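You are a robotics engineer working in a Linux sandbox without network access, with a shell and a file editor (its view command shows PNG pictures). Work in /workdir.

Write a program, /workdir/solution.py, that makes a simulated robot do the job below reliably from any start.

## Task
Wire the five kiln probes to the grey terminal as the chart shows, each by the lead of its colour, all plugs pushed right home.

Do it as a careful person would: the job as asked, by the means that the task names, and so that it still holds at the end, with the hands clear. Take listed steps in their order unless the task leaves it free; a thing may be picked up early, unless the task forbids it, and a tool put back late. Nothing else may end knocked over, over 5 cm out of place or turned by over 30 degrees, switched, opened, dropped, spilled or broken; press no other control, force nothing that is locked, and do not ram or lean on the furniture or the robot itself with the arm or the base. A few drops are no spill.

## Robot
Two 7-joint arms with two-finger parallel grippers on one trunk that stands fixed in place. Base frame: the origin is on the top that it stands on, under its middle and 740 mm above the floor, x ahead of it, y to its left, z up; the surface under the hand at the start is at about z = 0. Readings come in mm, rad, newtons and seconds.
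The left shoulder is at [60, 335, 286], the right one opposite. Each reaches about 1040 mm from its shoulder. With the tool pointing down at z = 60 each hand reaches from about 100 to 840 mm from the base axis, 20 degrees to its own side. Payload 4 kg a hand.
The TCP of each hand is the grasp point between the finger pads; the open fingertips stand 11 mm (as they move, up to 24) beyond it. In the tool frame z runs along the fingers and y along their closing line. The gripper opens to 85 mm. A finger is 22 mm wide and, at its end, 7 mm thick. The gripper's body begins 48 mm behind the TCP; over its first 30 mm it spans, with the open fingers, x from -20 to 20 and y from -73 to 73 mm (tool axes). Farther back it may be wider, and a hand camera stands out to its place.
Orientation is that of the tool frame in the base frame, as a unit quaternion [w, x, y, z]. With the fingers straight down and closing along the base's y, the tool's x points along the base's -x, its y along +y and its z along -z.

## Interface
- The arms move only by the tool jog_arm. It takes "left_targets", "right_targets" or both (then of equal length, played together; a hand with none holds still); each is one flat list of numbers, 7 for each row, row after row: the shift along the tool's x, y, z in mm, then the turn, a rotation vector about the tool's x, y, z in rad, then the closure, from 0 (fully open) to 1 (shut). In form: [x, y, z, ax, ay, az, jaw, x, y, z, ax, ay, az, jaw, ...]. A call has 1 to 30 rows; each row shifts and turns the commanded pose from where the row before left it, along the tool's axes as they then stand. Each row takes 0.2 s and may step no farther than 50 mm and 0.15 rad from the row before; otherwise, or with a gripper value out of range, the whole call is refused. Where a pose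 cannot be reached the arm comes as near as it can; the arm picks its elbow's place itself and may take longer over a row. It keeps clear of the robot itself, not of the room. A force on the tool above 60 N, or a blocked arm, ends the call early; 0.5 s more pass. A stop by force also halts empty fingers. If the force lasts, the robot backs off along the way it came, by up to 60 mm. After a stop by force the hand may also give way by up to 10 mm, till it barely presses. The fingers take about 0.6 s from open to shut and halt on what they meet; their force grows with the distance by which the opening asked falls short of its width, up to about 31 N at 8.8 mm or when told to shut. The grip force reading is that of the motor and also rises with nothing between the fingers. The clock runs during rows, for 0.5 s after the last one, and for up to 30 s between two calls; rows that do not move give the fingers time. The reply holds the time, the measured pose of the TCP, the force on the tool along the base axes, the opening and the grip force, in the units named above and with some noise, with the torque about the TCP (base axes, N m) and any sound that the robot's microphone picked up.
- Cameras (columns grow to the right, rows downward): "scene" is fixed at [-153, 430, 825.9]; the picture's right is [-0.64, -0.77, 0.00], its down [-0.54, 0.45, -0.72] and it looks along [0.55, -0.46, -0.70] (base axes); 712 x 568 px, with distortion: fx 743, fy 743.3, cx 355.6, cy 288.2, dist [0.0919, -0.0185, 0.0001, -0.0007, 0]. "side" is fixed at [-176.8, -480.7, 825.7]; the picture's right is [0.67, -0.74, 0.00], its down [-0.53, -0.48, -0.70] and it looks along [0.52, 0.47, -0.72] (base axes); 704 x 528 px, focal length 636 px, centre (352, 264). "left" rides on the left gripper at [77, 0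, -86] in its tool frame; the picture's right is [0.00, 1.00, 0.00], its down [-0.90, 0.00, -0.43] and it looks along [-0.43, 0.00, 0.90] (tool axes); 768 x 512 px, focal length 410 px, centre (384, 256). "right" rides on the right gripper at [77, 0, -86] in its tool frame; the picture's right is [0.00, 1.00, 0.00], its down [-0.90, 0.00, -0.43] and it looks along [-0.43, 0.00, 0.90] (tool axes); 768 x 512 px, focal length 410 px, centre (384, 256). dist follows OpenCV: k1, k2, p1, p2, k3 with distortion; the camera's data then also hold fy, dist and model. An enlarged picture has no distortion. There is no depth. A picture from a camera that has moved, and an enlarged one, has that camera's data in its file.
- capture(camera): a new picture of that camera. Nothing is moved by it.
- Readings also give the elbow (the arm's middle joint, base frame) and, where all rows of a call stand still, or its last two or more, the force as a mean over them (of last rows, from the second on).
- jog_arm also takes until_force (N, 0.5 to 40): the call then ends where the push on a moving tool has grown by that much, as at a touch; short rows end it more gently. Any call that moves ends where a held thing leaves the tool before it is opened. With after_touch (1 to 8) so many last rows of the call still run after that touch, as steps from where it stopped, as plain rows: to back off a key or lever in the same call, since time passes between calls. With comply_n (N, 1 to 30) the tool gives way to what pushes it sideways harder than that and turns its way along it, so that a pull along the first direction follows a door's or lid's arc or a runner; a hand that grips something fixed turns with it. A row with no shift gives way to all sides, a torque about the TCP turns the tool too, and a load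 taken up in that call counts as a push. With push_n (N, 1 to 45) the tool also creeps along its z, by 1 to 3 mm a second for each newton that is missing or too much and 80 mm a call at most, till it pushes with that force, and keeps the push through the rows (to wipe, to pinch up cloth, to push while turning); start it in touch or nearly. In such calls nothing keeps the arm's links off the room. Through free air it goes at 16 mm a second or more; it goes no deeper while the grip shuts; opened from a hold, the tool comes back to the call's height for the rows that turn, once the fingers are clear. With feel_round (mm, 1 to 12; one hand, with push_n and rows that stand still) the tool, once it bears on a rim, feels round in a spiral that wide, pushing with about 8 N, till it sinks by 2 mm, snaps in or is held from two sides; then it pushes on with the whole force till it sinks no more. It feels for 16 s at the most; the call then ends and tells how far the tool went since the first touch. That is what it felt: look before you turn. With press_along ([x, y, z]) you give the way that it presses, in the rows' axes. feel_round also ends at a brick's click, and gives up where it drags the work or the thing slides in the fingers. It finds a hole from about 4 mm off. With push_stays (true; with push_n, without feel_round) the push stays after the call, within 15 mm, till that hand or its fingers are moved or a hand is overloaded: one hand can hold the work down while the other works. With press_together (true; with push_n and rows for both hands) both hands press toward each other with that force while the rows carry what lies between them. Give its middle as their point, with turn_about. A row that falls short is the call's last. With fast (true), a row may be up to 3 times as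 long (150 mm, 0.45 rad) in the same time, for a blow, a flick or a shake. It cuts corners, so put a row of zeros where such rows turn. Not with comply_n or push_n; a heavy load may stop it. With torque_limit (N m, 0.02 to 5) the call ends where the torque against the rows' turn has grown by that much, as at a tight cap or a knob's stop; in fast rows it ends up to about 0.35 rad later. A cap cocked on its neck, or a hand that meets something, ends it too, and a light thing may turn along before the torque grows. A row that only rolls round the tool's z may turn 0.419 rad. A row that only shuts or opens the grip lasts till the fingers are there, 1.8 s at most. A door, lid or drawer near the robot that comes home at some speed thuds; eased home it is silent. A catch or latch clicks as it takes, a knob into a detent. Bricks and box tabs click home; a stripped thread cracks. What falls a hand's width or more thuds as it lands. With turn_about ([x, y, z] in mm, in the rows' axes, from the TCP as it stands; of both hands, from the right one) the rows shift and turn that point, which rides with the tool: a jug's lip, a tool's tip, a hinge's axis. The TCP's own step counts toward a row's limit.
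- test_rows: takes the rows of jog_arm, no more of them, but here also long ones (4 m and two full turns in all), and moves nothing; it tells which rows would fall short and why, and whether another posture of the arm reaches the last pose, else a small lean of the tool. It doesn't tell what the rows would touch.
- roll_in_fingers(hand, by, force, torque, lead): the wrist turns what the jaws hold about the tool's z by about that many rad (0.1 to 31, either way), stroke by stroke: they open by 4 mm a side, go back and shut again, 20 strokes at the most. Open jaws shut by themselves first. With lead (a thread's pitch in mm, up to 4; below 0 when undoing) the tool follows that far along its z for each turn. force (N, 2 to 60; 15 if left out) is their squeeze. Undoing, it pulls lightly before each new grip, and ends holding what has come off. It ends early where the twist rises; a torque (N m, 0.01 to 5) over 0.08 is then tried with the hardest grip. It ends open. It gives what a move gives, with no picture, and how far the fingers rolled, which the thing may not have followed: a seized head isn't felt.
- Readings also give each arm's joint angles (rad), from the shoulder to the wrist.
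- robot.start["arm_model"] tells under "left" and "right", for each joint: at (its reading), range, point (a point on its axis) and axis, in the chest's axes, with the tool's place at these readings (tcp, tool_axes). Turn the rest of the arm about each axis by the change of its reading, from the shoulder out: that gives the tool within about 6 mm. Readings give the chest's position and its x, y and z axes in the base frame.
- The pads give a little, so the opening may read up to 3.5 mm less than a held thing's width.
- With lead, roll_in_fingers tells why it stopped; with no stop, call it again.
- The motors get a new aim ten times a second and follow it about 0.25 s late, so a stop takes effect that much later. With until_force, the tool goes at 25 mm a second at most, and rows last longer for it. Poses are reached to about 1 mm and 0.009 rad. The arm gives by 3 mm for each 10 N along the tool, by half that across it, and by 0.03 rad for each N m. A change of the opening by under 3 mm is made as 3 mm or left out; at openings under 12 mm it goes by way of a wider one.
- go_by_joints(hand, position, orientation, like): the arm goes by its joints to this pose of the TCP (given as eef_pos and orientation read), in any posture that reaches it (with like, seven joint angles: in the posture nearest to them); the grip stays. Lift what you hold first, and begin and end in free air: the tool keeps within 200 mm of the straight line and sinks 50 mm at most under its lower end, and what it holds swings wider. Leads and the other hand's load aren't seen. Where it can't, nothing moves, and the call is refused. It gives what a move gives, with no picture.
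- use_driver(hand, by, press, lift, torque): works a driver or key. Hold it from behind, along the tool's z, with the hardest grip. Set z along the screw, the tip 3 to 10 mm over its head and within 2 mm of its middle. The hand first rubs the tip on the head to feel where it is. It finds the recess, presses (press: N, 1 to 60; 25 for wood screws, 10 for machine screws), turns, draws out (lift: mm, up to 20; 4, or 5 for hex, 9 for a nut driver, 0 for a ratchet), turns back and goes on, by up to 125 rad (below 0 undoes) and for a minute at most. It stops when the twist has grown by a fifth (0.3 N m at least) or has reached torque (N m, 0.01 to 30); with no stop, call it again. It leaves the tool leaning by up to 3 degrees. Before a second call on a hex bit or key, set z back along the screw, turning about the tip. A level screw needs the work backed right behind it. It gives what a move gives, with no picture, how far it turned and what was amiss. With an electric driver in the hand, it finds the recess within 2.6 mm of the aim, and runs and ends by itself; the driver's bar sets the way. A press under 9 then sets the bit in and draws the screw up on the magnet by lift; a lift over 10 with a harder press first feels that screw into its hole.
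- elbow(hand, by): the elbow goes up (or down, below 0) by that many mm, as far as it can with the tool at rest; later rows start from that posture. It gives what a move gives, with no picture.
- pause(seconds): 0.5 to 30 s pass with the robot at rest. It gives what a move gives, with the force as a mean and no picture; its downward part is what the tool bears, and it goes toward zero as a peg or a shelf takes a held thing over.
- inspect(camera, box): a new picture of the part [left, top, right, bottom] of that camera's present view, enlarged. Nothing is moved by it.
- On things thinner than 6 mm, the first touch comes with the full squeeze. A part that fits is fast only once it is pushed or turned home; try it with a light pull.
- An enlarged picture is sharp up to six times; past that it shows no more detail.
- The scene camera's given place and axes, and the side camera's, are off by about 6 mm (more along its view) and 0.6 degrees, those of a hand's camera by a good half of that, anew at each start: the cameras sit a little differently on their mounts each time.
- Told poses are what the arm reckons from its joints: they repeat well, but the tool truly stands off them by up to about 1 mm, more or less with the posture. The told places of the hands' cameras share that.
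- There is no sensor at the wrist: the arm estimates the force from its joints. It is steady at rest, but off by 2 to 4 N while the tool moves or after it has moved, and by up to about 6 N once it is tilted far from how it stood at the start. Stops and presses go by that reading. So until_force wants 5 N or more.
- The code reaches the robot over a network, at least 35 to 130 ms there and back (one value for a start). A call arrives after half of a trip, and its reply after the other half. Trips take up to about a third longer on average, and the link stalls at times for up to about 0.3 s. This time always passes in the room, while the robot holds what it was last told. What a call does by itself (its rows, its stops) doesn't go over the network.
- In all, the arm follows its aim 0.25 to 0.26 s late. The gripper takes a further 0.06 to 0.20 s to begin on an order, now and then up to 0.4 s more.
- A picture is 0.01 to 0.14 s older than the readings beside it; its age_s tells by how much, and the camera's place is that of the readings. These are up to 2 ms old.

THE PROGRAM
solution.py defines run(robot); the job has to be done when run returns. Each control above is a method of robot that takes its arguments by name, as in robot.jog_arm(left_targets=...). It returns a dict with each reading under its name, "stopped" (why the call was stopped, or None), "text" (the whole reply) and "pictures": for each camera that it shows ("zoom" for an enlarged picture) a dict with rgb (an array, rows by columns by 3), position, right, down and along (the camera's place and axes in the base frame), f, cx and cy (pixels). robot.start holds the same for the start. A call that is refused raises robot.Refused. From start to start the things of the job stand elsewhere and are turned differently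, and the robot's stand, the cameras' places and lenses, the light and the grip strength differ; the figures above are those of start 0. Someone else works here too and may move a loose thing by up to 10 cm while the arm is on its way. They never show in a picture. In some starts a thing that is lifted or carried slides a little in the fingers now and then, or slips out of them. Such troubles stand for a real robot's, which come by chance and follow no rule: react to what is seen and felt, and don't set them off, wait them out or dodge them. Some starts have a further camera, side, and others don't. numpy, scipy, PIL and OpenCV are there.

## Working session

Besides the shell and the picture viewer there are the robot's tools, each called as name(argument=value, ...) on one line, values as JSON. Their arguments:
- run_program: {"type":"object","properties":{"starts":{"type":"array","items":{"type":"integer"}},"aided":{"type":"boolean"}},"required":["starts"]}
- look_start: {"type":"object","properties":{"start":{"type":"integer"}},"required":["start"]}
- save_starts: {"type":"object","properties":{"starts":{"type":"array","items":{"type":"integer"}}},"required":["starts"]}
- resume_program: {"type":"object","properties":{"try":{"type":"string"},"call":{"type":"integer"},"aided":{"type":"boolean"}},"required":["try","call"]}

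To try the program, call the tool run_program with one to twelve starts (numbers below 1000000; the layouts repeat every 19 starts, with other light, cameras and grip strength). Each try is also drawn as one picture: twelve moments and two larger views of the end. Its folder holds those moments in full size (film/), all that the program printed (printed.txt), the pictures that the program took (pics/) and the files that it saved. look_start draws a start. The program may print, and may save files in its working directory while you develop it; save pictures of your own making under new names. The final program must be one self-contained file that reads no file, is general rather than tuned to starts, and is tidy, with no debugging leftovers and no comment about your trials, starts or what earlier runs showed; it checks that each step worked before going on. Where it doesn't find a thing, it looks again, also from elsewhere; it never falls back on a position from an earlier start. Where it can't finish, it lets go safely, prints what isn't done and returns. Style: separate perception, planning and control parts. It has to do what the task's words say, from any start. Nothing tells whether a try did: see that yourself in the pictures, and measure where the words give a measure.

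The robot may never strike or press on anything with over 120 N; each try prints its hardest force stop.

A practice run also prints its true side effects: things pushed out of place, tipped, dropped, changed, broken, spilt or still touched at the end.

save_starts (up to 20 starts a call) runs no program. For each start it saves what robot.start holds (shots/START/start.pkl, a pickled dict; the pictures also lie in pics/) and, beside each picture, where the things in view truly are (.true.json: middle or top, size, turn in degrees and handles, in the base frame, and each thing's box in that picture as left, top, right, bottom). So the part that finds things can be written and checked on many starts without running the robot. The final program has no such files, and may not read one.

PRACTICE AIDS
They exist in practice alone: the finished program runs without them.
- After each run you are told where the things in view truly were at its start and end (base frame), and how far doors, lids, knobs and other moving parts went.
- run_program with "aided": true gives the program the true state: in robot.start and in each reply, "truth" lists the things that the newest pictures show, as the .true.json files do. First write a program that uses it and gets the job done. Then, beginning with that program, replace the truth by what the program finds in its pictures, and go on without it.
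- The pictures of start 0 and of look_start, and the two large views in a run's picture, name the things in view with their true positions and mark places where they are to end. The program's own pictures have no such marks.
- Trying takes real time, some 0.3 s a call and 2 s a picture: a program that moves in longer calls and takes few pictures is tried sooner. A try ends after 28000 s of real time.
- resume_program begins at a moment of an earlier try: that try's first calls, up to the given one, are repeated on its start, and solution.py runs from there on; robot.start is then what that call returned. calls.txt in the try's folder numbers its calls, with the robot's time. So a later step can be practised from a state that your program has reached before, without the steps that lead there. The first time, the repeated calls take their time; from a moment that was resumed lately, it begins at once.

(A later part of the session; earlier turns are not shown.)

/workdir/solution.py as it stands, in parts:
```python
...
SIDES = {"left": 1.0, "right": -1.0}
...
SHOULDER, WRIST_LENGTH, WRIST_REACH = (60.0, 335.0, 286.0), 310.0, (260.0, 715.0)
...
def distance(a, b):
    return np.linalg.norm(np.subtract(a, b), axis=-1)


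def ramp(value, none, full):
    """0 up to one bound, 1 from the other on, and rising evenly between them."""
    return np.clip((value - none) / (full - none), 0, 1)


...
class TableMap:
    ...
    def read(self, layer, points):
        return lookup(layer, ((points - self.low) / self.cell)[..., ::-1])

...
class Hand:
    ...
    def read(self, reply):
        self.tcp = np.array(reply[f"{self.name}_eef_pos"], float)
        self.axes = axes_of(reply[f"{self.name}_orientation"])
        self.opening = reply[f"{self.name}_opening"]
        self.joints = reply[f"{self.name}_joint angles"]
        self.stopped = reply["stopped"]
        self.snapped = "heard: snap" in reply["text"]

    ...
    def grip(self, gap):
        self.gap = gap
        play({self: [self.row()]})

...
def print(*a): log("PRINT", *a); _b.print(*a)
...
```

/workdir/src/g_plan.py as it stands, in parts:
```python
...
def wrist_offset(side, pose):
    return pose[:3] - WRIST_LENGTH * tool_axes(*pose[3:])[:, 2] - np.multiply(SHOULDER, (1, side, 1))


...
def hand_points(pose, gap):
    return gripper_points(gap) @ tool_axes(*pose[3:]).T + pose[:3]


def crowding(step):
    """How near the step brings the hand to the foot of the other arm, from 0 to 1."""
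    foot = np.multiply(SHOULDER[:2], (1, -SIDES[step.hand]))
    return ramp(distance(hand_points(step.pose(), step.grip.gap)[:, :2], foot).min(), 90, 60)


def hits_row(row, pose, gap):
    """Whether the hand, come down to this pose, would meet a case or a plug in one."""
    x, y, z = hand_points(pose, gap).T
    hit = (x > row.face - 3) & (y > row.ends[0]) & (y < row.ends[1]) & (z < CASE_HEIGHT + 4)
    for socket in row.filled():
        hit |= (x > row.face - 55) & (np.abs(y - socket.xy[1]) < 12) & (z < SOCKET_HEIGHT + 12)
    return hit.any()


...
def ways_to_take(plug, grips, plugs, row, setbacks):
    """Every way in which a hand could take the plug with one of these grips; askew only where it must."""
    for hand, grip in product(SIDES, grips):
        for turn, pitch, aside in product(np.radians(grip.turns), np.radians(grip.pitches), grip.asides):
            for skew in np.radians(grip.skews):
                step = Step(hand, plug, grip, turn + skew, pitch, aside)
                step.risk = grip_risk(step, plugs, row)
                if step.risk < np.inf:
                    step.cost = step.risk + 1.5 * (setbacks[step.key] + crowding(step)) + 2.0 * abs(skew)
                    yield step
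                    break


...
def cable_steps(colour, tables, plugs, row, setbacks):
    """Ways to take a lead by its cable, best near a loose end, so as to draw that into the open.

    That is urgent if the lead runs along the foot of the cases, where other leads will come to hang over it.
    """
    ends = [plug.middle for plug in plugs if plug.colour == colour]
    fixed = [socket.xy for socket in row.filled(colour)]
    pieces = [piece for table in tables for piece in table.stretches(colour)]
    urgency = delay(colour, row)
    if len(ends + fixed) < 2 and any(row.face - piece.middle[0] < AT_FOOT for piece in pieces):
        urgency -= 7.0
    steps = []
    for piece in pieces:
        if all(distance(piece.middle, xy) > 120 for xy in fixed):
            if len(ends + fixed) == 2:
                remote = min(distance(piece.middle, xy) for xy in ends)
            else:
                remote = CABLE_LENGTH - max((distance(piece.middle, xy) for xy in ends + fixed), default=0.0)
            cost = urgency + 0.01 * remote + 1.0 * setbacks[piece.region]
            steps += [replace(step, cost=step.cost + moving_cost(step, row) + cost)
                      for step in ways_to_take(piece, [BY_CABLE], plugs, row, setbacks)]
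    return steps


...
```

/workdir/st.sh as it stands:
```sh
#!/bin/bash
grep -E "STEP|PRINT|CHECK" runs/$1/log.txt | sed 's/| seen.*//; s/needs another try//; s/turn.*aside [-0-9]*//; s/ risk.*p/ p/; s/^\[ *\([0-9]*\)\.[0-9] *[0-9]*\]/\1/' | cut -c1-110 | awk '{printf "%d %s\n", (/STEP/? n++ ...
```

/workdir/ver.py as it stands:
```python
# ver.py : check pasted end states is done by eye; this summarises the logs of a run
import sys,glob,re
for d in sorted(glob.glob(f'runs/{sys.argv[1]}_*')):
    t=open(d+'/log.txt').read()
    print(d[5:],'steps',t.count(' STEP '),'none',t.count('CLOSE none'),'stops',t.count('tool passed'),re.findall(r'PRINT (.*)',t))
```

```bash
cd /workdir && for r in 297 335; do grep -B4 "no free place" runs/028_start$r/log.txt | grep -E "STEP|CLOSE" | sed 's/| seen.*//' | cut -c1-170; done; grep -B12 "no free place" runs/028_start297/log.txt | cut -c1-200 | head -14; python3 ver.py 028 | cut -c1-60
```

```text
[ 873.4  1564] #397 test_rows left hand would fall short: row 4 (row 4: the arm would meet the other arm; short by 12.0 mm and 0.0 rad; another posture of the arm reaches the last pose)
[ 873.4  1565] #398 test_rows left hand would fall short: row 4 (row 4: the arm would meet the other arm; short by 12.0 mm and 0.0 rad; another posture of the arm reaches the last pose)
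[ 873.4  1565] #399 test_rows left hand would fall short: row 4 (row 4: the arm would meet the other arm; short by 12.0 mm and 0.0 rad; another posture of the arm reaches the last pose)
[ 873.4  1566] #400 test_rows left hand would fall short: row 4 (row 4: the arm would meet the other arm; short by 12.0 mm and 0.0 rad; another posture of the arm reaches the last pose)
[ 873.4  1567] #401 test_rows left hand would fall short: row 4 (row 4: the arm would meet the other arm; short by 12.0 mm and 0.0 rad; another posture of the arm reaches the last pose)
[ 873.4  1567] #402 test_rows left hand would fall short: row 4 (row 4: the arm would meet the other arm; short by 12.0 mm and 0.0 rad; another posture of the arm reaches the last pose)
[ 873.4  1568] #403 test_rows left hand would fall short: row 4 (row 4: the arm would meet the other arm; short by 12.0 mm and 0.0 rad; another posture of the arm reaches the last pose)
[ 873.4  1569] #404 test_rows left hand would fall short: row 4 (row 4: the arm would meet the other arm; short by 12.0 mm and 0.0 rad; another posture of the arm reaches the last pose)
[ 873.4  1569] #405 test_rows left hand would fall short: row 4 (row 4: the arm would meet the other arm; short by 12.0 mm and 0.0 rad; another posture of the arm reaches the last pose)
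[ 873.4  1570] #406 test_rows left hand would fall short: row 4 (row 4: the arm would meet the other arm; short by 12.0 mm and 0.0 rad; another posture of the arm reaches the last pose)
[ 873.4  1571] #407 test_rows left hand would fall short: row 4 (row 4: the arm would meet the other arm; short by 12.0 mm and 0.0 rad; another posture of the arm reaches the last pose)
[ 873.4  1571] #408 test_rows left hand would fall short: row 4 (row 4: the arm would meet the other arm; short by 12.0 mm and 0.0 rad; another posture of the arm reaches the last pose)
[ 873.4  1571] PRINT The blue plug needs another try: there is no free place within reach.
--
028_start259 steps 25 none 1 stops 1 ['The red plug needs an
028_start297 steps 27 none 2 stops 0 ['The red plug needs an
028_start316 steps 90 none 4 stops 0 ['The black plug needs 
028_start335 steps 90 none 63 stops 0 ['The black plug needs
028_start354 steps 33 none 8 stops 0 ["The yellow plug needs
028_start373 steps 21 none 1 stops 0 ['All five probes are w
```

```bash
cd /workdir && for r in 297 335; do grep -E "STEP|CLOSE|PRINT|PLACE" runs/028_start$r/log.txt | grep -B3 -A1 "no free place" | sed 's/| seen.*//; s/TRUE.*//' | cut -c1-150; done; grep -A8 "STEP left blue" runs/028_start297/log.txt | grep -E "jog l" | head -3 | cut -c1-200
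```

```text
[ 827.0  1463] CLOSE [194.69  79.84] yaw 31 score 1.00 
[ 868.5  1554] STEP left blue ends at [ 124. -292.] yaw -51 turn 90 pitch -35 aside 0 -> None cost 2.91 risk 0.00 p083 
[ 873.4  1558] CLOSE [ 120.27 -292.34] yaw -52 score 1.00 
[ 873.4  1571] PRINT The blue plug needs another try: there is no free place within reach.
[ 885.4  1596] STEP left blue ends at [ 125. -292.] yaw -51 turn 90 pitch -35 aside 0 -> None cost 4.40 risk 0.00 p086 
[ 890.7  1600] CLOSE [ 120.52 -292.6 ] yaw -52 score 1.00 
[ 890.7  1613] PRINT The blue plug needs another try: there is no free place within reach.
[ 902.8  1637] STEP left blue ends at [ 125. -292.] yaw -51 turn 90 pitch -35 aside 0 -> None cost 5.91 risk 0.00 p089 
[ 908.3  1641] CLOSE [ 120.68 -292.13] yaw -51 score 1.00 
[ 908.3  1654] PRINT The blue plug needs another try: there is no free place within reach.
[ 920.4  1670] STEP left blue cable at [  78. -217.] yaw -75 turn 0 pitch 0 aside 0 -> None cost 6.94 risk 0.00 p092 
[ 864.8  1676] CLOSE [187.47  76.83] yaw 39 score 1.00 
[ 905.4  1793] STEP left blue ends at [ 123. -312.] yaw -56 turn 90 pitch -35 aside 10 -> None cost 3.92 risk 0.00 p123 
[ 911.7  1798] CLOSE [ 122.9  -312.82] yaw -55 score 1.00 
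[ 911.7  1811] PRINT The blue plug needs another try: there is no free place within reach.
[ 923.3  1854] STEP left blue ends at [ 124. -312.] yaw -56 turn 90 pitch -35 aside 10 -> None cost 5.42 risk 0.00 p126 
[ 929.8  1857] CLOSE [ 122.69 -313.04] yaw -55 score 1.00 
[ 929.8  1868] PRINT The blue plug needs another try: there is no free place within reach.
[ 942.5  1909] STEP left blue ends at [ 124. -312.] yaw -55 turn 90 pitch -35 aside 10 -> None cost 6.92 risk 0.00 p129 
[ 949.2  1913] CLOSE [ 123.32 -313.2 ] yaw -54 score 1.00 
[ 949.2  1924] PRINT The blue plug needs another try: there is no free place within reach.
[ 960.8  1940] STEP left blue cable at [  77. -220.] yaw -85 turn 0 pitch 0 aside 0 -> None cost 7.04 risk 0.00 p132 
[ 757.4  1341] #332   jog l 8  [207.2, 231.6, 130.7] yaw -18.4 pitch -35.3 F [0.4, 0.9, -0.2] op 84.8 0.1 q [-0.28  0.83 -1.12  2.11  0.43  1.25  2.29]  
[ 759.5  1345] #335   jog l 5  [152.4, 250.9, 41.0] yaw -17.8 pitch -35.2 F [1.6, 0.6, 1.4] op 42.5 0.0 q [-0.17  0.98 -0.92  2.34  0.66  0.88  2.12]  
[ 761.4  1348] #336   jog l 5 {'until_force': 6} [142.8, 255.1, 29.1] yaw -17.8 pitch -35.0 F [1.1, -0.5, 1.1] op 42.5 0.6 q [-0.14  1.   -0.88  2.38  0.71  0.82  2.08] stopped in row 5 (left hand): f
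```

run_program(starts=[316,335,354,392,411,430], aided=true)

```text
start 316: the program ran to its end; ended at 974 s after 489 calls; force stops 0; side effects: none; picture: runs/029_start316/film.png
truly, at the start (base frame, mm): red lead middle [231.0, -60.0, 3.0]; red plug middle [234.0, 199.0, 7.0], turned 178.0 degrees; red plug middle [234.0, -320.0, 7.0], turned 1.0 degrees; yellow lead middle [201.0, 179.0, 4.0]; yellow plug middle [202.0, 438.0, 7.0], turned -2.0 degrees; yellow plug middle [219.0, -77.0, 8.0], turned -153.0 degrees; green lead middle [209.0, 42.0, 4.0]; green plug middle [217.0, 299.0, 7.0], turned -3.0 degrees; green plug middle [206.0, -215.0, 7.0], turned -175.0 degrees; black lead middle [322.0, 97.0, 3.0]; black plug middle [307.0, 357.0, 7.0], turned -177.0 degrees; black plug middle [340.0, -162.0, 7.0], turned 4.0 degrees; blue lead middle [121.0, 14.0, 3.0]; blue plug middle [133.0, 274.0, 7.0], turned -2.0 degrees; blue plug middle [108.0, -246.0, 7.0], turned 177.0 degrees; wiring chart middle [606.0, -15.0, 133.0], turned -93.0 degrees
truly, at the end (base frame, mm): red lead middle [262.0, 234.0, 30.0]; red plug middle [355.0, 400.0, 50.0], turned -90.0 degrees; red plug middle [355.0, 100.0, 50.0], turned -90.0 degrees; yellow lead middle [236.0, 195.0, 22.0]; yellow plug middle [355.0, 325.0, 50.0], turned 87.0 degrees; yellow plug middle [355.0, 50.0, 50.0], turned -91.0 degrees; green lead middle [241.0, 179.0, 28.0]; green plug middle [355.0, 250.0, 50.0], turned -92.0 degrees; green plug middle [355.0, 150.0, 50.0], turned -92.0 degrees; black lead middle [290.0, -104.0, 22.0]; black plug middle [355.0, -50.0, 50.0], turned -90.0 degrees; black plug middle [355.0, -165.0, 50.0], turned -90.0 degrees;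 blue lead middle [231.0, -131.0, 24.0]; blue plug middle [355.0, 0.0, 50.0], turned -89.0 degrees; blue plug middle [355.0, -270.0, 50.0], turned 95.0 degrees; wiring chart middle [606.0, -15.0, 133.0], turned -93.0 degrees
The blue plug needs another try: the arm didn't get there.
All five probes are wired.

start 335: the program ran to its end; ended at 884 s after 398 calls; force stops 0; side effects: none; picture: runs/029_start335/film.png
truly, at the start (base frame, mm): red lead middle [231.0, -60.0, 3.0]; red plug middle [234.0, 199.0, 7.0], turned 178.0 degrees; red plug middle [234.0, -320.0, 7.0], turned 1.0 degrees; yellow lead middle [201.0, 179.0, 4.0]; yellow plug middle [202.0, 438.0, 7.0], turned -2.0 degrees; yellow plug middle [219.0, -77.0, 8.0], turned -153.0 degrees; green lead middle [209.0, 42.0, 4.0]; green plug middle [217.0, 299.0, 7.0], turned -3.0 degrees; green plug middle [206.0, -215.0, 7.0], turned -175.0 degrees; black lead middle [322.0, 97.0, 3.0]; black plug middle [307.0, 357.0, 7.0], turned -177.0 degrees; black plug middle [340.0, -162.0, 7.0], turned 4.0 degrees; blue lead middle [121.0, 14.0, 3.0]; blue plug middle [133.0, 274.0, 7.0], turned -2.0 degrees; blue plug middle [108.0, -246.0, 7.0], turned 177.0 degrees; wiring chart middle [606.0, -15.0, 133.0], turned -93.0 degrees
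truly, at the end (base frame, mm): red lead middle [241.0, 258.0, 22.0]; red plug middle [355.0, 400.0, 50.0], turned 84.0 degrees; red plug middle [355.0, 100.0, 50.0], turned -91.0 degrees; yellow lead middle [263.0, 205.0, 21.0]; yellow plug middle [355.0, 325.0, 50.0], turned -90.0 degrees; yellow plug middle [355.0, 50.0, 50.0], turned -90.0 degrees; green lead middle [307.0, 134.0, 30.0]; green plug middle [355.0, 250.0, 50.0], turned -90.0 degrees; green plug middle [355.0, 150.0, 50.0], turned -90.0 degrees; black lead middle [269.0, -34.0, 26.0]; black plug middle [355.0, -50.0, 50.0], turned -91.0 degrees; black plug middle [355.0, -165.0, 50.0], turned -90.0 degrees; blue lead middle [231.0, -127.0, 24.0]; blue plug middle [355.0, 0.0, 50.0], turned 66.0 degrees; blue plug middle [355.0, -270.0, 50.0], turned -90.0 degrees; wiring chart middle [606.0, -15.0, 133.0], turned -93.0 degrees
All five probes are wired.

start 354: the program ran to its end; ended at 1626 s after 934 calls; force stops 0; side effects: none; picture: runs/029_start354/film.png
truly, at the start (base frame, mm): red lead middle [231.0, -60.0, 3.0]; red plug middle [234.0, 199.0, 7.0], turned 178.0 degrees; red plug middle [234.0, -320.0, 7.0], turned 1.0 degrees; yellow lead middle [201.0, 179.0, 4.0]; yellow plug middle [202.0, 438.0, 7.0], turned -2.0 degrees; yellow plug middle [219.0, -77.0, 8.0], turned -153.0 degrees; green lead middle [209.0, 42.0, 4.0]; green plug middle [217.0, 299.0, 7.0], turned -3.0 degrees; green plug middle [206.0, -215.0, 7.0], turned -175.0 degrees; black lead middle [322.0, 97.0, 3.0]; black plug middle [307.0, 357.0, 7.0], turned -177.0 degrees; black plug middle [340.0, -162.0, 7.0], turned 4.0 degrees; blue lead middle [121.0, 14.0, 3.0]; blue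 plug middle [133.0, 274.0, 7.0], turned -2.0 degrees; blue plug middle [108.0, -246.0, 7.0], turned 177.0 degrees; wiring chart middle [606.0, -15.0, 133.0], turned -93.0 degrees
truly, at the end (base frame, mm): red lead middle [265.0, 256.0, 26.0]; red plug middle [355.0, 400.0, 50.0], turned 96.0 degrees; red plug middle [355.0, 100.0, 50.0], turned 95.0 degrees; yellow lead middle [236.0, 197.0, 22.0]; yellow plug middle [355.0, 325.0, 50.0], turned 89.0 degrees; yellow plug middle [355.0, 50.0, 50.0], turned -94.0 degrees; green lead middle [271.0, 145.0, 30.0]; green plug middle [355.0, 250.0, 50.0], turned -88.0 degrees; green plug middle [355.0, 150.0, 50.0], turned 94.0 degrees; black lead middle [258.0, -49.0, 26.0]; black plug middle [355.0, -165.0, 50.0], turned -90.0 degrees; black plug middle [355.0, -50.0, 50.0], turned -90.0 degrees; blue lead middle [231.0, -133.0, 30.0]; blue plug middle [355.0, 0.0, 50.0], turned -62.0 degrees; blue plug middle [355.0, -270.0, 50.0], turned -90.0 degrees; wiring chart middle [606.0, -15.0, 133.0], turned -93.0 degrees
The yellow plug needs another try: it slipped out of the fingers.
The yellow plug needs another try: it didn't snap home.
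The yellow plug needs another try: there is no free place within reach.
The green plug needs another try: it slipped out of the fingers.
The green plug needs another try: the fingers missed it.
The blue plug needs another try: there is no free place within reach.
The blue plug needs another try: there is no free place within reach.
The blue plug needs another try: the arm didn't get there.
The blue plug needs another try: the arm didn't get there.
The blue plug needs another try: the arm didn't get there.
The blue plug needs another try: the hand was held back.
All five probes are wired.

start 392: the program ran to its end; ended at 1411 s after 711 calls; force stops 0; side effects: none; picture: runs/029_start392/film.png
truly, at the start (base frame, mm): red lead middle [231.0, -60.0, 3.0]; red plug middle [234.0, 199.0, 7.0], turned 178.0 degrees; red plug middle [234.0, -320.0, 7.0], turned 1.0 degrees; yellow lead middle [201.0, 179.0, 4.0]; yellow plug middle [202.0, 438.0, 7.0], turned -2.0 degrees; yellow plug middle [219.0, -77.0, 8.0], turned -153.0 degrees; green lead middle [209.0, 42.0, 4.0]; green plug middle [217.0, 299.0, 7.0], turned -3.0 degrees; green plug middle [206.0, -215.0, 7.0], turned -175.0 degrees; black lead middle [322.0, 97.0, 3.0]; black plug middle [307.0, 357.0, 7.0], turned -177.0 degrees; black plug middle [340.0, -162.0, 7.0], turned 4.0 degrees; blue lead middle [121.0, 14.0, 3.0]; blue plug middle [133.0, 274.0, 7.0], turned -2.0 degrees; blue plug middle [108.0, -246.0, 7.0], turned 177.0 degrees; wiring chart middle [606.0, -15.0, 133.0], turned -93.0 degrees
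truly, at the end (base frame, mm): red lead middle [283.0, 267.0, 28.0]; red plug middle [355.0, 400.0, 50.0], turned 89.0 degrees; red plug middle [355.0, 100.0, 50.0], turned -90.0 degrees; yellow lead middle [236.0, 202.0, 27.0]; yellow plug middle [355.0, 325.0, 50.0], turned -89.0 degrees; yellow plug middle [355.0, 50.0, 50.0], turned -91.0 degrees; green lead middle [247.0, 167.0, 36.0]; green plug middle [355.0, 250.0, 50.0], turned -90.0 degrees; green plug middle [355.0, 150.0, 50.0], turned 92.0 degrees; black lead middle [282.0, -99.0, 30.0]; black plug middle [355.0, -50.0, 50.0], turned 90.0 degrees; black plug middle [355.0, -165.0, 50.0], turned -90.0 degrees; blue lead middle [240.0, -111.0, 25.0]; blue plug middle [355.0, 0.0, 50.0], turned -90.0 degrees; blue plug middle [355.0, -270.0, 50.0], turned -90.0 degrees; wiring chart middle [606.0, -15.0, 133.0], turned -93.0 degrees
The black plug needs another try: it slipped out of the fingers.
The black plug needs another try: it slipped out of the fingers.
The black plug couldn't be pressed in: the fingers didn't get hold of it.
The black plug needs another try: the fingers missed it.
The blue plug needs another try: the arm didn't get there.
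All five probes are wired.

start 411: the program ran to its end; ended at 957 s after 485 calls; force stops 0; side effects: none; picture: runs/029_start411/film.png
truly, at the start (base frame, mm): red lead middle [231.0, -60.0, 3.0]; red plug middle [234.0, 199.0, 7.0], turned 178.0 degrees; red plug middle [234.0, -320.0, 7.0], turned 1.0 degrees; yellow lead middle [201.0, 179.0, 4.0]; yellow plug middle [202.0, 438.0, 7.0], turned -2.0 degrees; yellow plug middle [219.0, -77.0, 8.0], turned -153.0 degrees; green lead middle [209.0, 42.0, 4.0]; green plug middle [217.0, 299.0, 7.0], turned -3.0 degrees; green plug middle [206.0, -215.0, 7.0], turned -175.0 degrees; black lead middle [322.0, 97.0, 3.0]; black plug middle [307.0, 357.0, 7.0], turned -177.0 degrees; black plug middle [340.0, -162.0, 7.0], turned 4.0 degrees; blue lead middle [121.0, 14.0, 3.0]; blue plug middle [133.0, 274.0, 7.0], turned -2.0 degrees; blue plug middle [108.0, -246.0, 7.0], turned 177.0 degrees; wiring chart middle [606.0, -15.0, 133.0], turned -93.0 degrees
truly, at the end (base frame, mm): red lead middle [239.0, 253.0, 19.0]; red plug middle [355.0, 400.0, 50.0], turned 86.0 degrees; red plug middle [355.0, 100.0, 50.0], turned -91.0 degrees; yellow lead middle [251.0, 183.0, 25.0]; yellow plug middle [355.0, 325.0, 50.0], turned -90.0 degrees; yellow plug middle [355.0, 50.0, 50.0], turned -91.0 degrees; green lead middle [243.0, 168.0, 41.0]; green plug middle [355.0, 250.0, 50.0], turned 91.0 degrees; green plug middle [355.0, 150.0, 50.0], turned -90.0 degrees; black lead middle [289.0, -103.0, 23.0]; black plug middle [355.0, -50.0, 50.0], turned -91.0 degrees; black plug middle [355.0, -165.0, 50.0], turned -90.0 degrees; blue lead middle [231.0, -131.0, 22.0]; blue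 plug middle [355.0, 0.0, 50.0], turned -88.0 degrees; blue plug middle [355.0, -270.0, 50.0], turned 95.0 degrees; wiring chart middle [606.0, -15.0, 133.0], turned -93.0 degrees
The black plug needs another try: it slipped out of the fingers.
The black plug needs another try: it sits badly in the fingers.
The blue plug needs another try: the arm didn't get there.
All five probes are wired.

start 430: the program ran to its end; ended at 1272 s after 607 calls; force stops 1, the hardest at 60 N; side effects: none; picture: runs/029_start430/film.png
truly, at the start (base frame, mm): red lead middle [231.0, -60.0, 3.0]; red plug middle [234.0, 199.0, 7.0], turned 178.0 degrees; red plug middle [234.0, -320.0, 7.0], turned 1.0 degrees; yellow lead middle [201.0, 179.0, 4.0]; yellow plug middle [202.0, 438.0, 7.0], turned -2.0 degrees; yellow plug middle [219.0, -77.0, 8.0], turned -153.0 degrees; green lead middle [209.0, 42.0, 4.0]; green plug middle [217.0, 299.0, 7.0], turned -3.0 degrees; green plug middle [206.0, -215.0, 7.0], turned -175.0 degrees; black lead middle [322.0, 97.0, 3.0]; black plug middle [307.0, 357.0, 7.0], turned -177.0 degrees; black plug middle [340.0, -162.0, 7.0], turned 4.0 degrees; blue lead middle [121.0, 14.0, 3.0]; blue plug middle [133.0, 274.0, 7.0], turned -2.0 degrees; blue plug middle [108.0, -246.0, 7.0], turned 177.0 degrees; wiring chart middle [606.0, -15.0, 133.0], turned -93.0 degrees
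truly, at the end (base frame, mm): red lead middle [249.0, 257.0, 22.0]; red plug middle [355.0, 400.0, 50.0], turned -89.0 degrees; red plug middle [355.0, 100.0, 50.0], turned 93.0 degrees; yellow lead middle [265.0, 193.0, 29.0]; yellow plug middle [355.0, 325.0, 50.0], turned -88.0 degrees; yellow plug middle [355.0, 50.0, 50.0], turned -92.0 degrees; green lead middle [246.0, 153.0, 26.0]; green plug middle [355.0, 250.0, 50.0], turned -90.0 degrees; green plug middle [355.0, 150.0, 50.0], turned -91.0 degrees; black lead middle [221.0, -87.0, 24.0]; black plug middle [355.0, -50.0, 50.0], turned -90.0 degrees; black plug middle [355.0, -165.0, 50.0], turned -90.0 degrees; blue lead middle [290.0, -90.0, 92.0]; blue plug middle [355.0, 0.0, 50.0], turned -86.0 degrees; blue plug middle [355.0, -270.0, 50.0], turned -93.0 degrees; wiring chart middle [606.0, -15.0, 133.0], turned -93.0 degrees
The green plug needs another try: the fingers missed it.
The blue plug needs another try: the arm didn't get there.
The blue plug needs another try: the arm didn't get there.
The green plug needs another try: the hand was held back.
The green plug needs another try: the hand was held back.
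All five probes are wired.
```

```bash
cd /workdir; rm -rf src_v7; cp -r src src_v7; python3 ver.py 029 | cut -c1-50; for r in 316 354 392 411 430; do echo == $r; awk '/ STEP /{s=$0} /jog|go_/{j=$0} /didn.t get there/{print s; print j}' runs/029_start$r/log.txt | sed 's/| seen.*//; s/ F \[.*q \[/ q [/; s/risk.*//' | cut -c15-260; done; grep -B5 -A3 "tool passed" runs/029_start430/log.txt | sed 's/| seen.*//; s/ q \[[^]]*\]//' | cut -c1-190
```

```text
029_start316 steps 22 none 1 stops 0 ["The blue pl
029_start335 steps 20 none 0 stops 0 ['All five pr
029_start354 steps 39 none 7 stops 0 ['The yellow 
029_start392 steps 36 none 5 stops 0 ['The black p
029_start411 steps 21 none 0 stops 0 ['The black p
029_start430 steps 25 none 0 stops 1 ['The green p
== 316
 STEP left blue cable at [  74. -218.] yaw -85 turn 0 pitch 0 aside 0 -> None cost 7.03 
 #384   jog l 5  [74.8, -214.8, 124.8] yaw -79.8 pitch 0.2 q [ 1.76  0.74  0.39  1.42 -0.3   1.04 -3.06]  ['left hand out of reach, approached as far as the arm can: row 2 (row 2: the arm would meet the other arm; short by 12.0 mm and 0.087 rad)'
== 354
 STEP left blue cable at [  75. -215.] yaw -85 turn 0 pitch 0 aside 0 -> None cost 7.02 
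 #650   jog l 5  [74.6, -214.8, 123.3] yaw -78.9 pitch -0.0 q [ 1.77  0.74  0.4   1.42 -0.32  1.04 -3.06]  ['left hand out of reach, approached as far as the arm can: row 2 (row 2: the arm would meet the other arm; short by 11.0 mm and 0.07 rad)'
 STEP right blue cable at [ 91. -94.] yaw -125 turn 0 pitch 0 aside 0 -> None cost 7.55 
 #706   jog r 5 {'until_force': 20} [99.1, -79.8, 39.6] yaw -129.9 pitch 0.1 q [-0.91 -0.98 -1.73  2.45 -1.27  1.03  0.96]  ["right hand out of reach, approached as far as the arm can: row 1 (row 1: the arm would meet the robot's body; short by 5
 STEP left blue cable at [  75. -216.] yaw -85 turn 0 pitch 0 aside 0 -> None cost 8.97 
 #757   jog l 5  [73.9, -213.3, 125.0] yaw -79.8 pitch -0.3 q [ 1.76  0.74  0.39  1.42 -0.3   1.04 -3.06]  ['left hand out of reach, approached as far as the arm can: row 2 (row 2: the arm would meet the other arm; short by 13.0 mm and 0.087 rad)
== 392
 STEP left blue cable at [  75. -223.] yaw -85 turn 0 pitch 0 aside 0 -> None cost 7.00 
 #609   jog l 5  [72.9, -214.5, 127.2] yaw -81.2 pitch -0.0 q [ 1.74  0.73  0.35  1.42 -0.27  1.04 -3.06]  ['left hand out of reach, approached as far as the arm can: row 2 (row 2: the arm would meet the other arm; short by 10.0 mm and 0.087 rad)
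== 411
 STEP left blue cable at [  88. -211.] yaw -90 turn 0 pitch 0 aside 0 -> None cost 7.23 
 #379   jog l 5 {'until_force': 20} [86.9, -219.2, 108.2] yaw -85.1 pitch -0.2 q [-1.35 -0.82 -2.56  1.39 -0.47  1.08 -2.79]  ['left hand out of reach, approached as far as the arm can: row 5 (row 5: the arm would meet the other arm; short by 21.
== 430
 STEP left blue ends at [ 113. -291.] yaw -53 turn 90 pitch -35 aside 10 -> None cost 3.93 
 #324   jog l 18 {'until_force': 20} [135.9, -266.6, 130.4] yaw 53.5 pitch -29.7 q [ 0.91  0.77 -0.54  1.6  -0.1   0.54  1.03]  ['left hand out of reach, approached as far as the arm can: row 4 (row 4: the arm would meet the other arm; short by 4
 STEP left blue ends at [ 125. -304.] yaw -57 turn 90 pitch -35 aside 5 -> None cost 5.22 
 #354   jog l 18 {'until_force': 20} [135.4, -280.5, 130.3] yaw 39.3 pitch -32.4 q [ 0.85  0.88 -0.61  1.44 -0.11  0.72  1.3 ]  ['left hand out of reach, approached as far as the arm can: row 3 (row 3: the arm would meet the other arm; short by 5
[ 930.0  1645] #467 PIC p087 capture {'camera': 'right'}
[ 930.0  1646] CLOSE [ 193.22 -188.64] yaw -100 score 0.96 TRUE green plug [194.0, -184.0, 8.0] rel [ -6.1  -5.3 128.3] tilt 90
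[ 931.8  1647] #469   jog r 4  [210.3, -176.1, 45.7] yaw -9.4 pitch -19.7 F [0.9, -0.3, -0.7] op 42.0 0.3  
[ 933.6  1651] #470   jog r 5 {'until_force': 6} [203.9, -175.5, 30.8] yaw -9.4 pitch -19.6 F [0.6, -1.0, 0.1] op 42.0 0.2 stopped in row 5 (right hand): force 
[ 934.3  1653] #471   jog r 1  [205.0, -175.6, 32.0] yaw -9.5 pitch -19.5 F [0.5, -0.5, -0.7] op 42.0 0.2  
[ 935.2  1655] #472   jog r 1  [204.6, -175.8, 32.6] yaw -9.5 pitch -19.5 F [-0.3, -0.7, 1.0] op 30.0 44.3 stopped in row 1 (right hand): the force on the tool passed  
[ 939.6  1666] #473   jog r 5 {'until_force': 20} [204.5, -175.2, 130.5] yaw -9.4 pitch -20.0 F [0.9, -1.5, -2.1] op 30.0 43.6  
[ 939.6  1666] PLACE [162.   -10.01] yaw -100
[ 945.6  1681] #474   jog r 10 {'until_force': 20} [184.0, -68.5, 126.8] yaw -8.7 pitch -6.2 F [4.5, -5.9, -2.5] op 30.0 43.9 stopped in row 6 (right hand): force 
```

View /workdir/runs/029_start430/film.png

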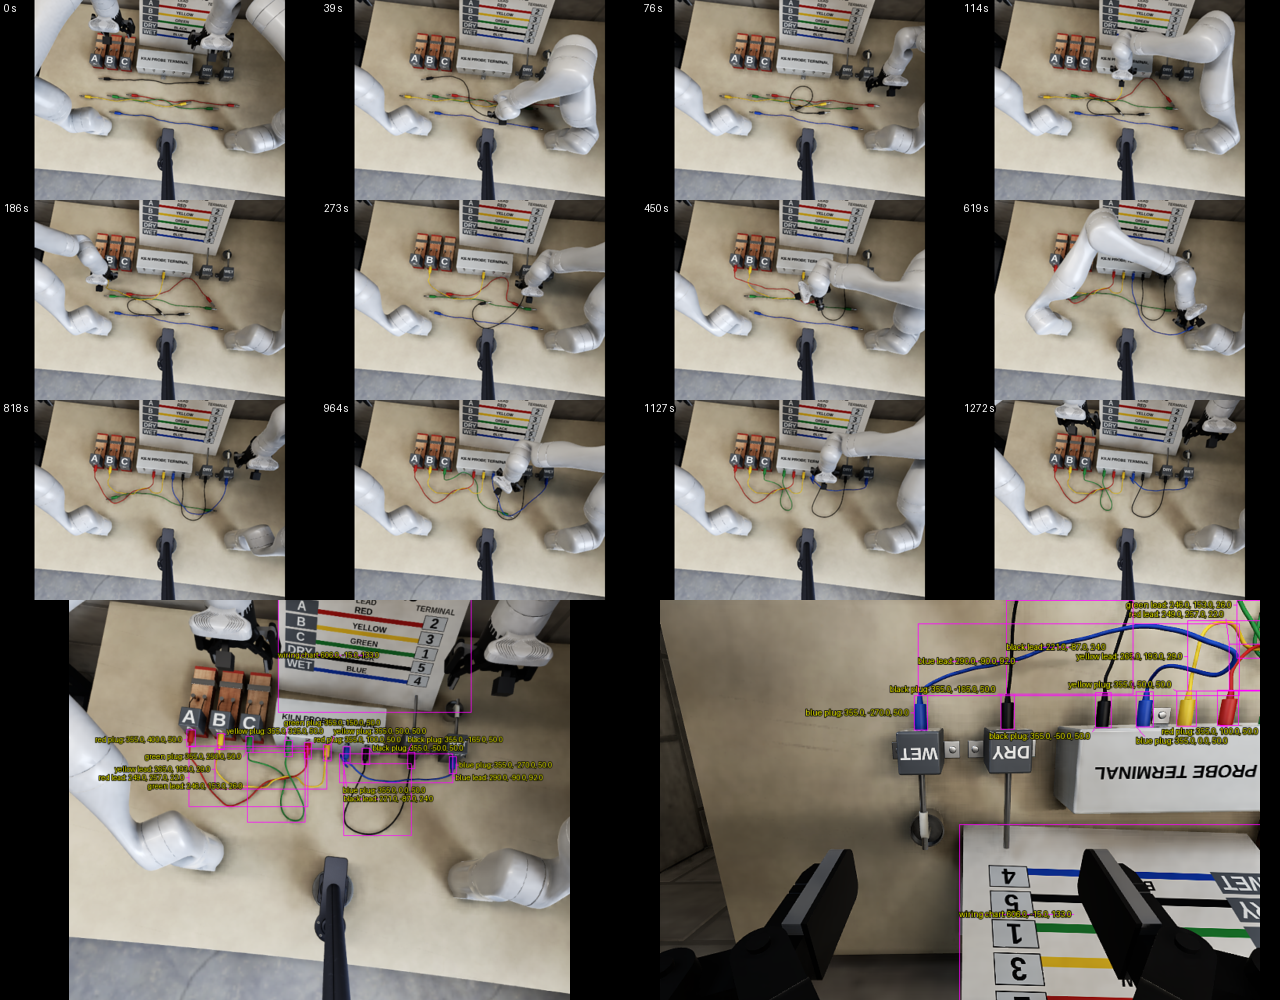

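```bash
cd /workdir && python3 - <<'E'
p='src/g_plan.py'; s=open(p).read()
old=s[s.index('def crowding(step):'):s.index('def hits_row(')]
new='''def crowding(step):
    """How near the step brings the hand or its wrist to the foot of the other arm, from 0 to 1."""
    pose, other_side = step.pose(), -SIDES[step.hand]
    hand = distance(hand_points(pose, step.grip.gap)[:, :2], np.multiply(SHOULDER[:2], (1, other_side))).min()
    wrist = np.linalg.norm(wrist_offset(other_side, pose)[:2])
    return max(ramp(hand, 90, 60), ramp(wrist, 160, 125))


'''
s=s.replace(old,new)
s=s.replace("step.cost = step.risk + 1.5 * (setbacks[step.key] + crowding(step)) + 2.0 * abs(skew)","step.cost = step.risk + 1.5 * setbacks[step.key] + 2.0 * crowding(step) + 2.0 * abs(skew)")
s=s.replace("0.01 * remote + 1.0 * setbacks[piece.region]","0.01 * remote + setbacks[piece.region]")
open(p,'w').write(s)
E
./build.sh final; awk 'length>120{print FILENAME": "FNR}' solution.py; python3 -m pyflakes solution.py 2>&1 | head; python3 - <<'E'
import ast,re
s=open('/workdir/solution.py').read(); t=ast.parse(s)
names=set()
for n in ast.walk(t):
    if isinstance(n,(ast.FunctionDef,ast.ClassDef)): names.add(n.name)
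    if isinstance(n,ast.Name) and isinstance(n.ctx,ast.Store): names.add(n.id)
    if isinstance(n,ast.Attribute) and isinstance(n.ctx,ast.Store): names.add(n.attr)
    if isinstance(n,ast.alias): names.add((n.asname or n.name).split('.')[0])
print([n for n in names if len(re.findall(r'\b'+n+r'\b',s))<2])
E
sed -n 60,95p src/c_sockets.py; cat src/d_chart.py; sed -n 228,290p src/g_plan.py
```

```text
1721 solution.py
python3.13: No module named pyflakes
['run']
        height, aside = np.moveaxis(mesh((-31.5, -22.5), (-8.0, 22.5), 0.25), -1, 0)
        patch = np.stack([xy[0] + 0 * aside, xy[1] - aside, SOCKET_HEIGHT - height], axis=-1)
        if contrast > 0.5 and view.shows(patch).all():
            label = lettering(view.sample(patch).mean(axis=-1), dark=on_terminal)
            if label is not None:
                sockets.append(Socket(xy, label, on_terminal))
    return sockets


def lettering(patch, dark):
    """The writing on a plain patch, cut to its outline and scaled to one size, or None."""
    ink = cv2.GaussianBlur(-patch if dark else patch, (0, 0), 1.0)
    middle = ink[:, ink.shape[1] // 5:-ink.shape[1] // 5]
    ground, full = np.percentile(middle, (30, 97))
    parts, _ = ndimage.label(ink > (ground + full) / 2)
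    letters = [k + 1 for k, (rows, columns) in enumerate(ndimage.find_objects(parts))
               if 0.35 < (rows.stop - rows.start) / len(ink) < 0.97
               and 0.2 < (rows.stop + rows.start) / 2 / len(ink) < 0.8
               and columns.stop - columns.start > 0.12 * len(ink)]
    if not letters or full - ground < 20:
        return None
    mask = np.isin(parts, letters)
    box = ndimage.find_objects(mask.astype(int))[0]
    shape = cv2.GaussianBlur(cv2.resize(mask[box].astype(np.float32), (48, 32), interpolation=cv2.INTER_AREA),
                             (0, 0), 1.2)
    shape -= shape.mean()
    return shape.ravel() / (np.linalg.norm(shape) + 1e-6)


class Row:
    """The terminal and the probes, which stand side by side."""

    def __init__(self, sockets):
        self.sockets = sockets
        self.face = float(np.median([socket.xy[0] for socket in sockets]))
        self.ends = (min(socket.xy[1] for socket in sockets) - 45, max(socket.xy[1] for socket in sockets) + 45)
# ---------------------------------------------------------------------------
# Perception: the chart
# ---------------------------------------------------------------------------

# Where a line's two labels stand: along its coloured bar, and in lines from it.
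PROBE_CELL = ((-0.285, -0.60), (-0.012, 0.18))
TERMINAL_CELL = ((1.025, -0.60), (1.18, 0.18))


def chart_tint(view):
    bright = view.rgb[view.rgb.mean(axis=2) >= np.percentile(view.rgb.mean(axis=2), 75)]
    return view.rgb / np.median(bright, axis=0)


def find_bars(view, face):
    """The two ends, left one first, of each coloured bar that shows above the cases."""
    shares = colour_shares(chart_tint(view))
    skyline = view.project([face, view.origin[1], CASE_HEIGHT])[1]
    bars = {}
    for colour, share in zip(TINTS, np.moveaxis(shares, -1, 0)):
        parts, count = ndimage.label(cv2.blur(share, (7, 1)) > 0.3)
        longest = 0.06 * view.rgb.shape[1]
        for k, (rows, columns) in enumerate(ndimage.find_objects(parts)):
            if columns.stop - columns.start > longest and rows.start > skyline:
                row, column = np.nonzero(parts == k + 1)
                line = np.polyfit(column, row, 1)
                if np.std(row - np.polyval(line, column)) < 0.02 * np.ptp(column):
                    longest = np.ptp(column)
                    bars[colour] = np.array([(c, np.polyval(line, c)) for c in (column.max(), column.min())])
    return bars


def box_round_bars(view, bars):
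    """The part of the picture that holds the bars and their labels."""
    ends = np.vstack(list(bars.values()))
    margin = np.ptp(ends[:, 0]) * np.array([0.45, 0.35])
    corners = np.clip([ends.min(axis=0) - margin, ends.max(axis=0) + margin], 0, view.rgb.shape[1::-1])
    return [int(v) for v in corners.ravel()]


def read_chart(view, face):
    """For each lead colour the probe's label and the terminal's label, or None."""
    bars = find_bars(view, face)
    if len(bars) < len(TINTS):
        return None
    order = sorted(bars, key=lambda colour: -bars[colour][:, 1].mean())
    gaps = -np.diff([bars[colour][:, 1].mean() for colour in order])
    lines = dict(zip(order, np.cumsum([0, *np.round(gaps / np.median(gaps))])))
    ends = np.array([(end, lines[colour]) for colour in order for end in (0, 1)], float)
    pixels = np.vstack([bars[colour] for colour in order])
    warp = cv2.findHomography(ends, pixels)[0]
    if warp is None or max(lines.values()) >= len(COLOURS):
        return None

    def to_picture(points):
        return cv2.perspectiveTransform(points.reshape(1, -1, 2), warp).reshape(points.shape)

    def patch(line, low, high):
        points = np.stack(np.meshgrid(np.arange(low[0], high[0], 0.0015), np.linspace(low[1], high[1], 90)), axis=-1)
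        return lookup(shade, to_picture(points + (0, line)))

    if distance(to_picture(ends), pixels).max() > 0.2 * np.median(gaps):
        return None
    shade = view.rgb.mean(axis=2)
    free = set(range(int(max(lines.values())) + 1 - len(COLOURS), len(COLOURS))) - set(lines.values())
    lines["black"] = min(free, key=lambda line: patch(line, (0.1, -0.05), (0.9, 0.05)).mean())
    chart = {colour: (lettering(patch(line, *PROBE_CELL), dark=False),
                      lettering(patch(line, *TERMINAL_CELL), dark=True)) for colour, line in lines.items()}
    return None if any(label is None for pair in chart.values() for label in pair) else chart


def match_labels(chart, sockets):
    """The sockets that the chart names, each with its lead's colour, or None if a label is in doubt."""
    named = []
    for column, on_terminal in enumerate((False, True)):
        group = [socket for socket in sockets if socket.on_terminal == on_terminal]
        if len(group) < len(COLOURS):
            return None
        likeness = np.array([[chart[colour][column] @ socket.label for socket in group] for colour in COLOURS])
        lines, picks = optimize.linear_sum_assignment(likeness, maximize=True)
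        if likeness[lines, picks].min() < 0.6 or (likeness.argmax(axis=1) != picks).any():
            return None
        named += [replace(group[pick], colour=colour) for colour, pick in zip(COLOURS, picks)]
    return named


    due = row.under_way()
    return (any(stands_before(plug, socket) for socket in row.empty() if socket.colour in due)
            or any(distance(plug.middle, other.middle) < 45 for other in plugs if other.colour in due))


def lacking(steps, row):
    """The colours of the leads with a loose plug that isn't seen or that none of the steps can take."""
    return {colour for colour in COLOURS
            if len({step.plug for step in steps if step.plug.colour == colour}) < len(row.empty(colour))}


def plug_steps(plugs, row, setbacks):
    """All that could be done with the plugs. Those near the cases and those of a lead under way go first.

    A lead isn't begun till both its plugs can be taken.
    """
    steps = []
    for plug in plugs:
        room = row.face - plug.middle[0]
        urgency = 0.003 * room - 2.0 * (room < NEAR_FACE) - 2.0 * ramp(room, AT_FOOT, 20)
        urgency -= 1.8 * (plug.colour in row.under_way())
        ways = list(ways_to_take(plug, PLUG_GRIPS, plugs, row, setbacks))
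        ready = False
        for step, socket in product(ways, row.empty(plug.colour)):
            if step.grip is BY_BARREL and abs(step.turn) < np.pi / 2:
                cost = step.cost + socket_cost(step, socket, plugs, row)
                ready |= step.cost < 1.2 and cost < np.inf and abs(step.pose()[3]) < np.pi
                steps.append(replace(step, socket=socket, cost=cost + urgency + delay(plug.colour, row)))
        needless = 5.0 * (ready and room > NEAR_FACE) + 1.0 * ready + 0.7 * setbacks[plug.colour]
        needless += delay(plug.colour, row) * (not in_the_way(plug, plugs, row))
        steps += [replace(step, cost=step.cost + moving_cost(step, row) + urgency + needless) for step in ways]
    steps = [step for step in steps if step.cost < np.inf]
    short = lacking(steps, row)
    return [replace(step, cost=step.cost + 8.0 * bool(step.socket and step.plug.colour in short)) for step in steps]


def cable_steps(colour, tables, plugs, row, setbacks):
    """Ways to take a lead by its cable, best near a loose end, so as to draw that into the open.

    That is urgent if the lead runs along the foot of the cases, where other leads will come to hang over it.
    """
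    ends = [plug.middle for plug in plugs if plug.colour == colour]
    fixed = [socket.xy for socket in row.filled(colour)]
    pieces = [piece for table in tables for piece in table.stretches(colour)]
    urgency = delay(colour, row)
    if len(ends + fixed) < 2 and any(row.face - piece.middle[0] < AT_FOOT for piece in pieces):
        urgency -= 7.0
    steps = []
    for piece in pieces:
        if all(distance(piece.middle, xy) > 120 for xy in fixed):
            if len(ends + fixed) == 2:
                remote = min(distance(piece.middle, xy) for xy in ends)
            else:
                remote = CABLE_LENGTH - max((distance(piece.middle, xy) for xy in ends + fixed), default=0.0)
            cost = urgency + 0.01 * remote + setbacks[piece.region]
            steps += [replace(step, cost=step.cost + moving_cost(step, row) + cost)
                      for step in ways_to_take(piece, [BY_CABLE], plugs, row, setbacks)]
    return steps


def into_the_open(side, pose, end, row):
    """Where a hand in this pose should go to draw what lies at end toward the open part of the table."""
    way = np.array([max(row.face - 220, 190), np.clip(end[1], -130, 130)]) - end
```

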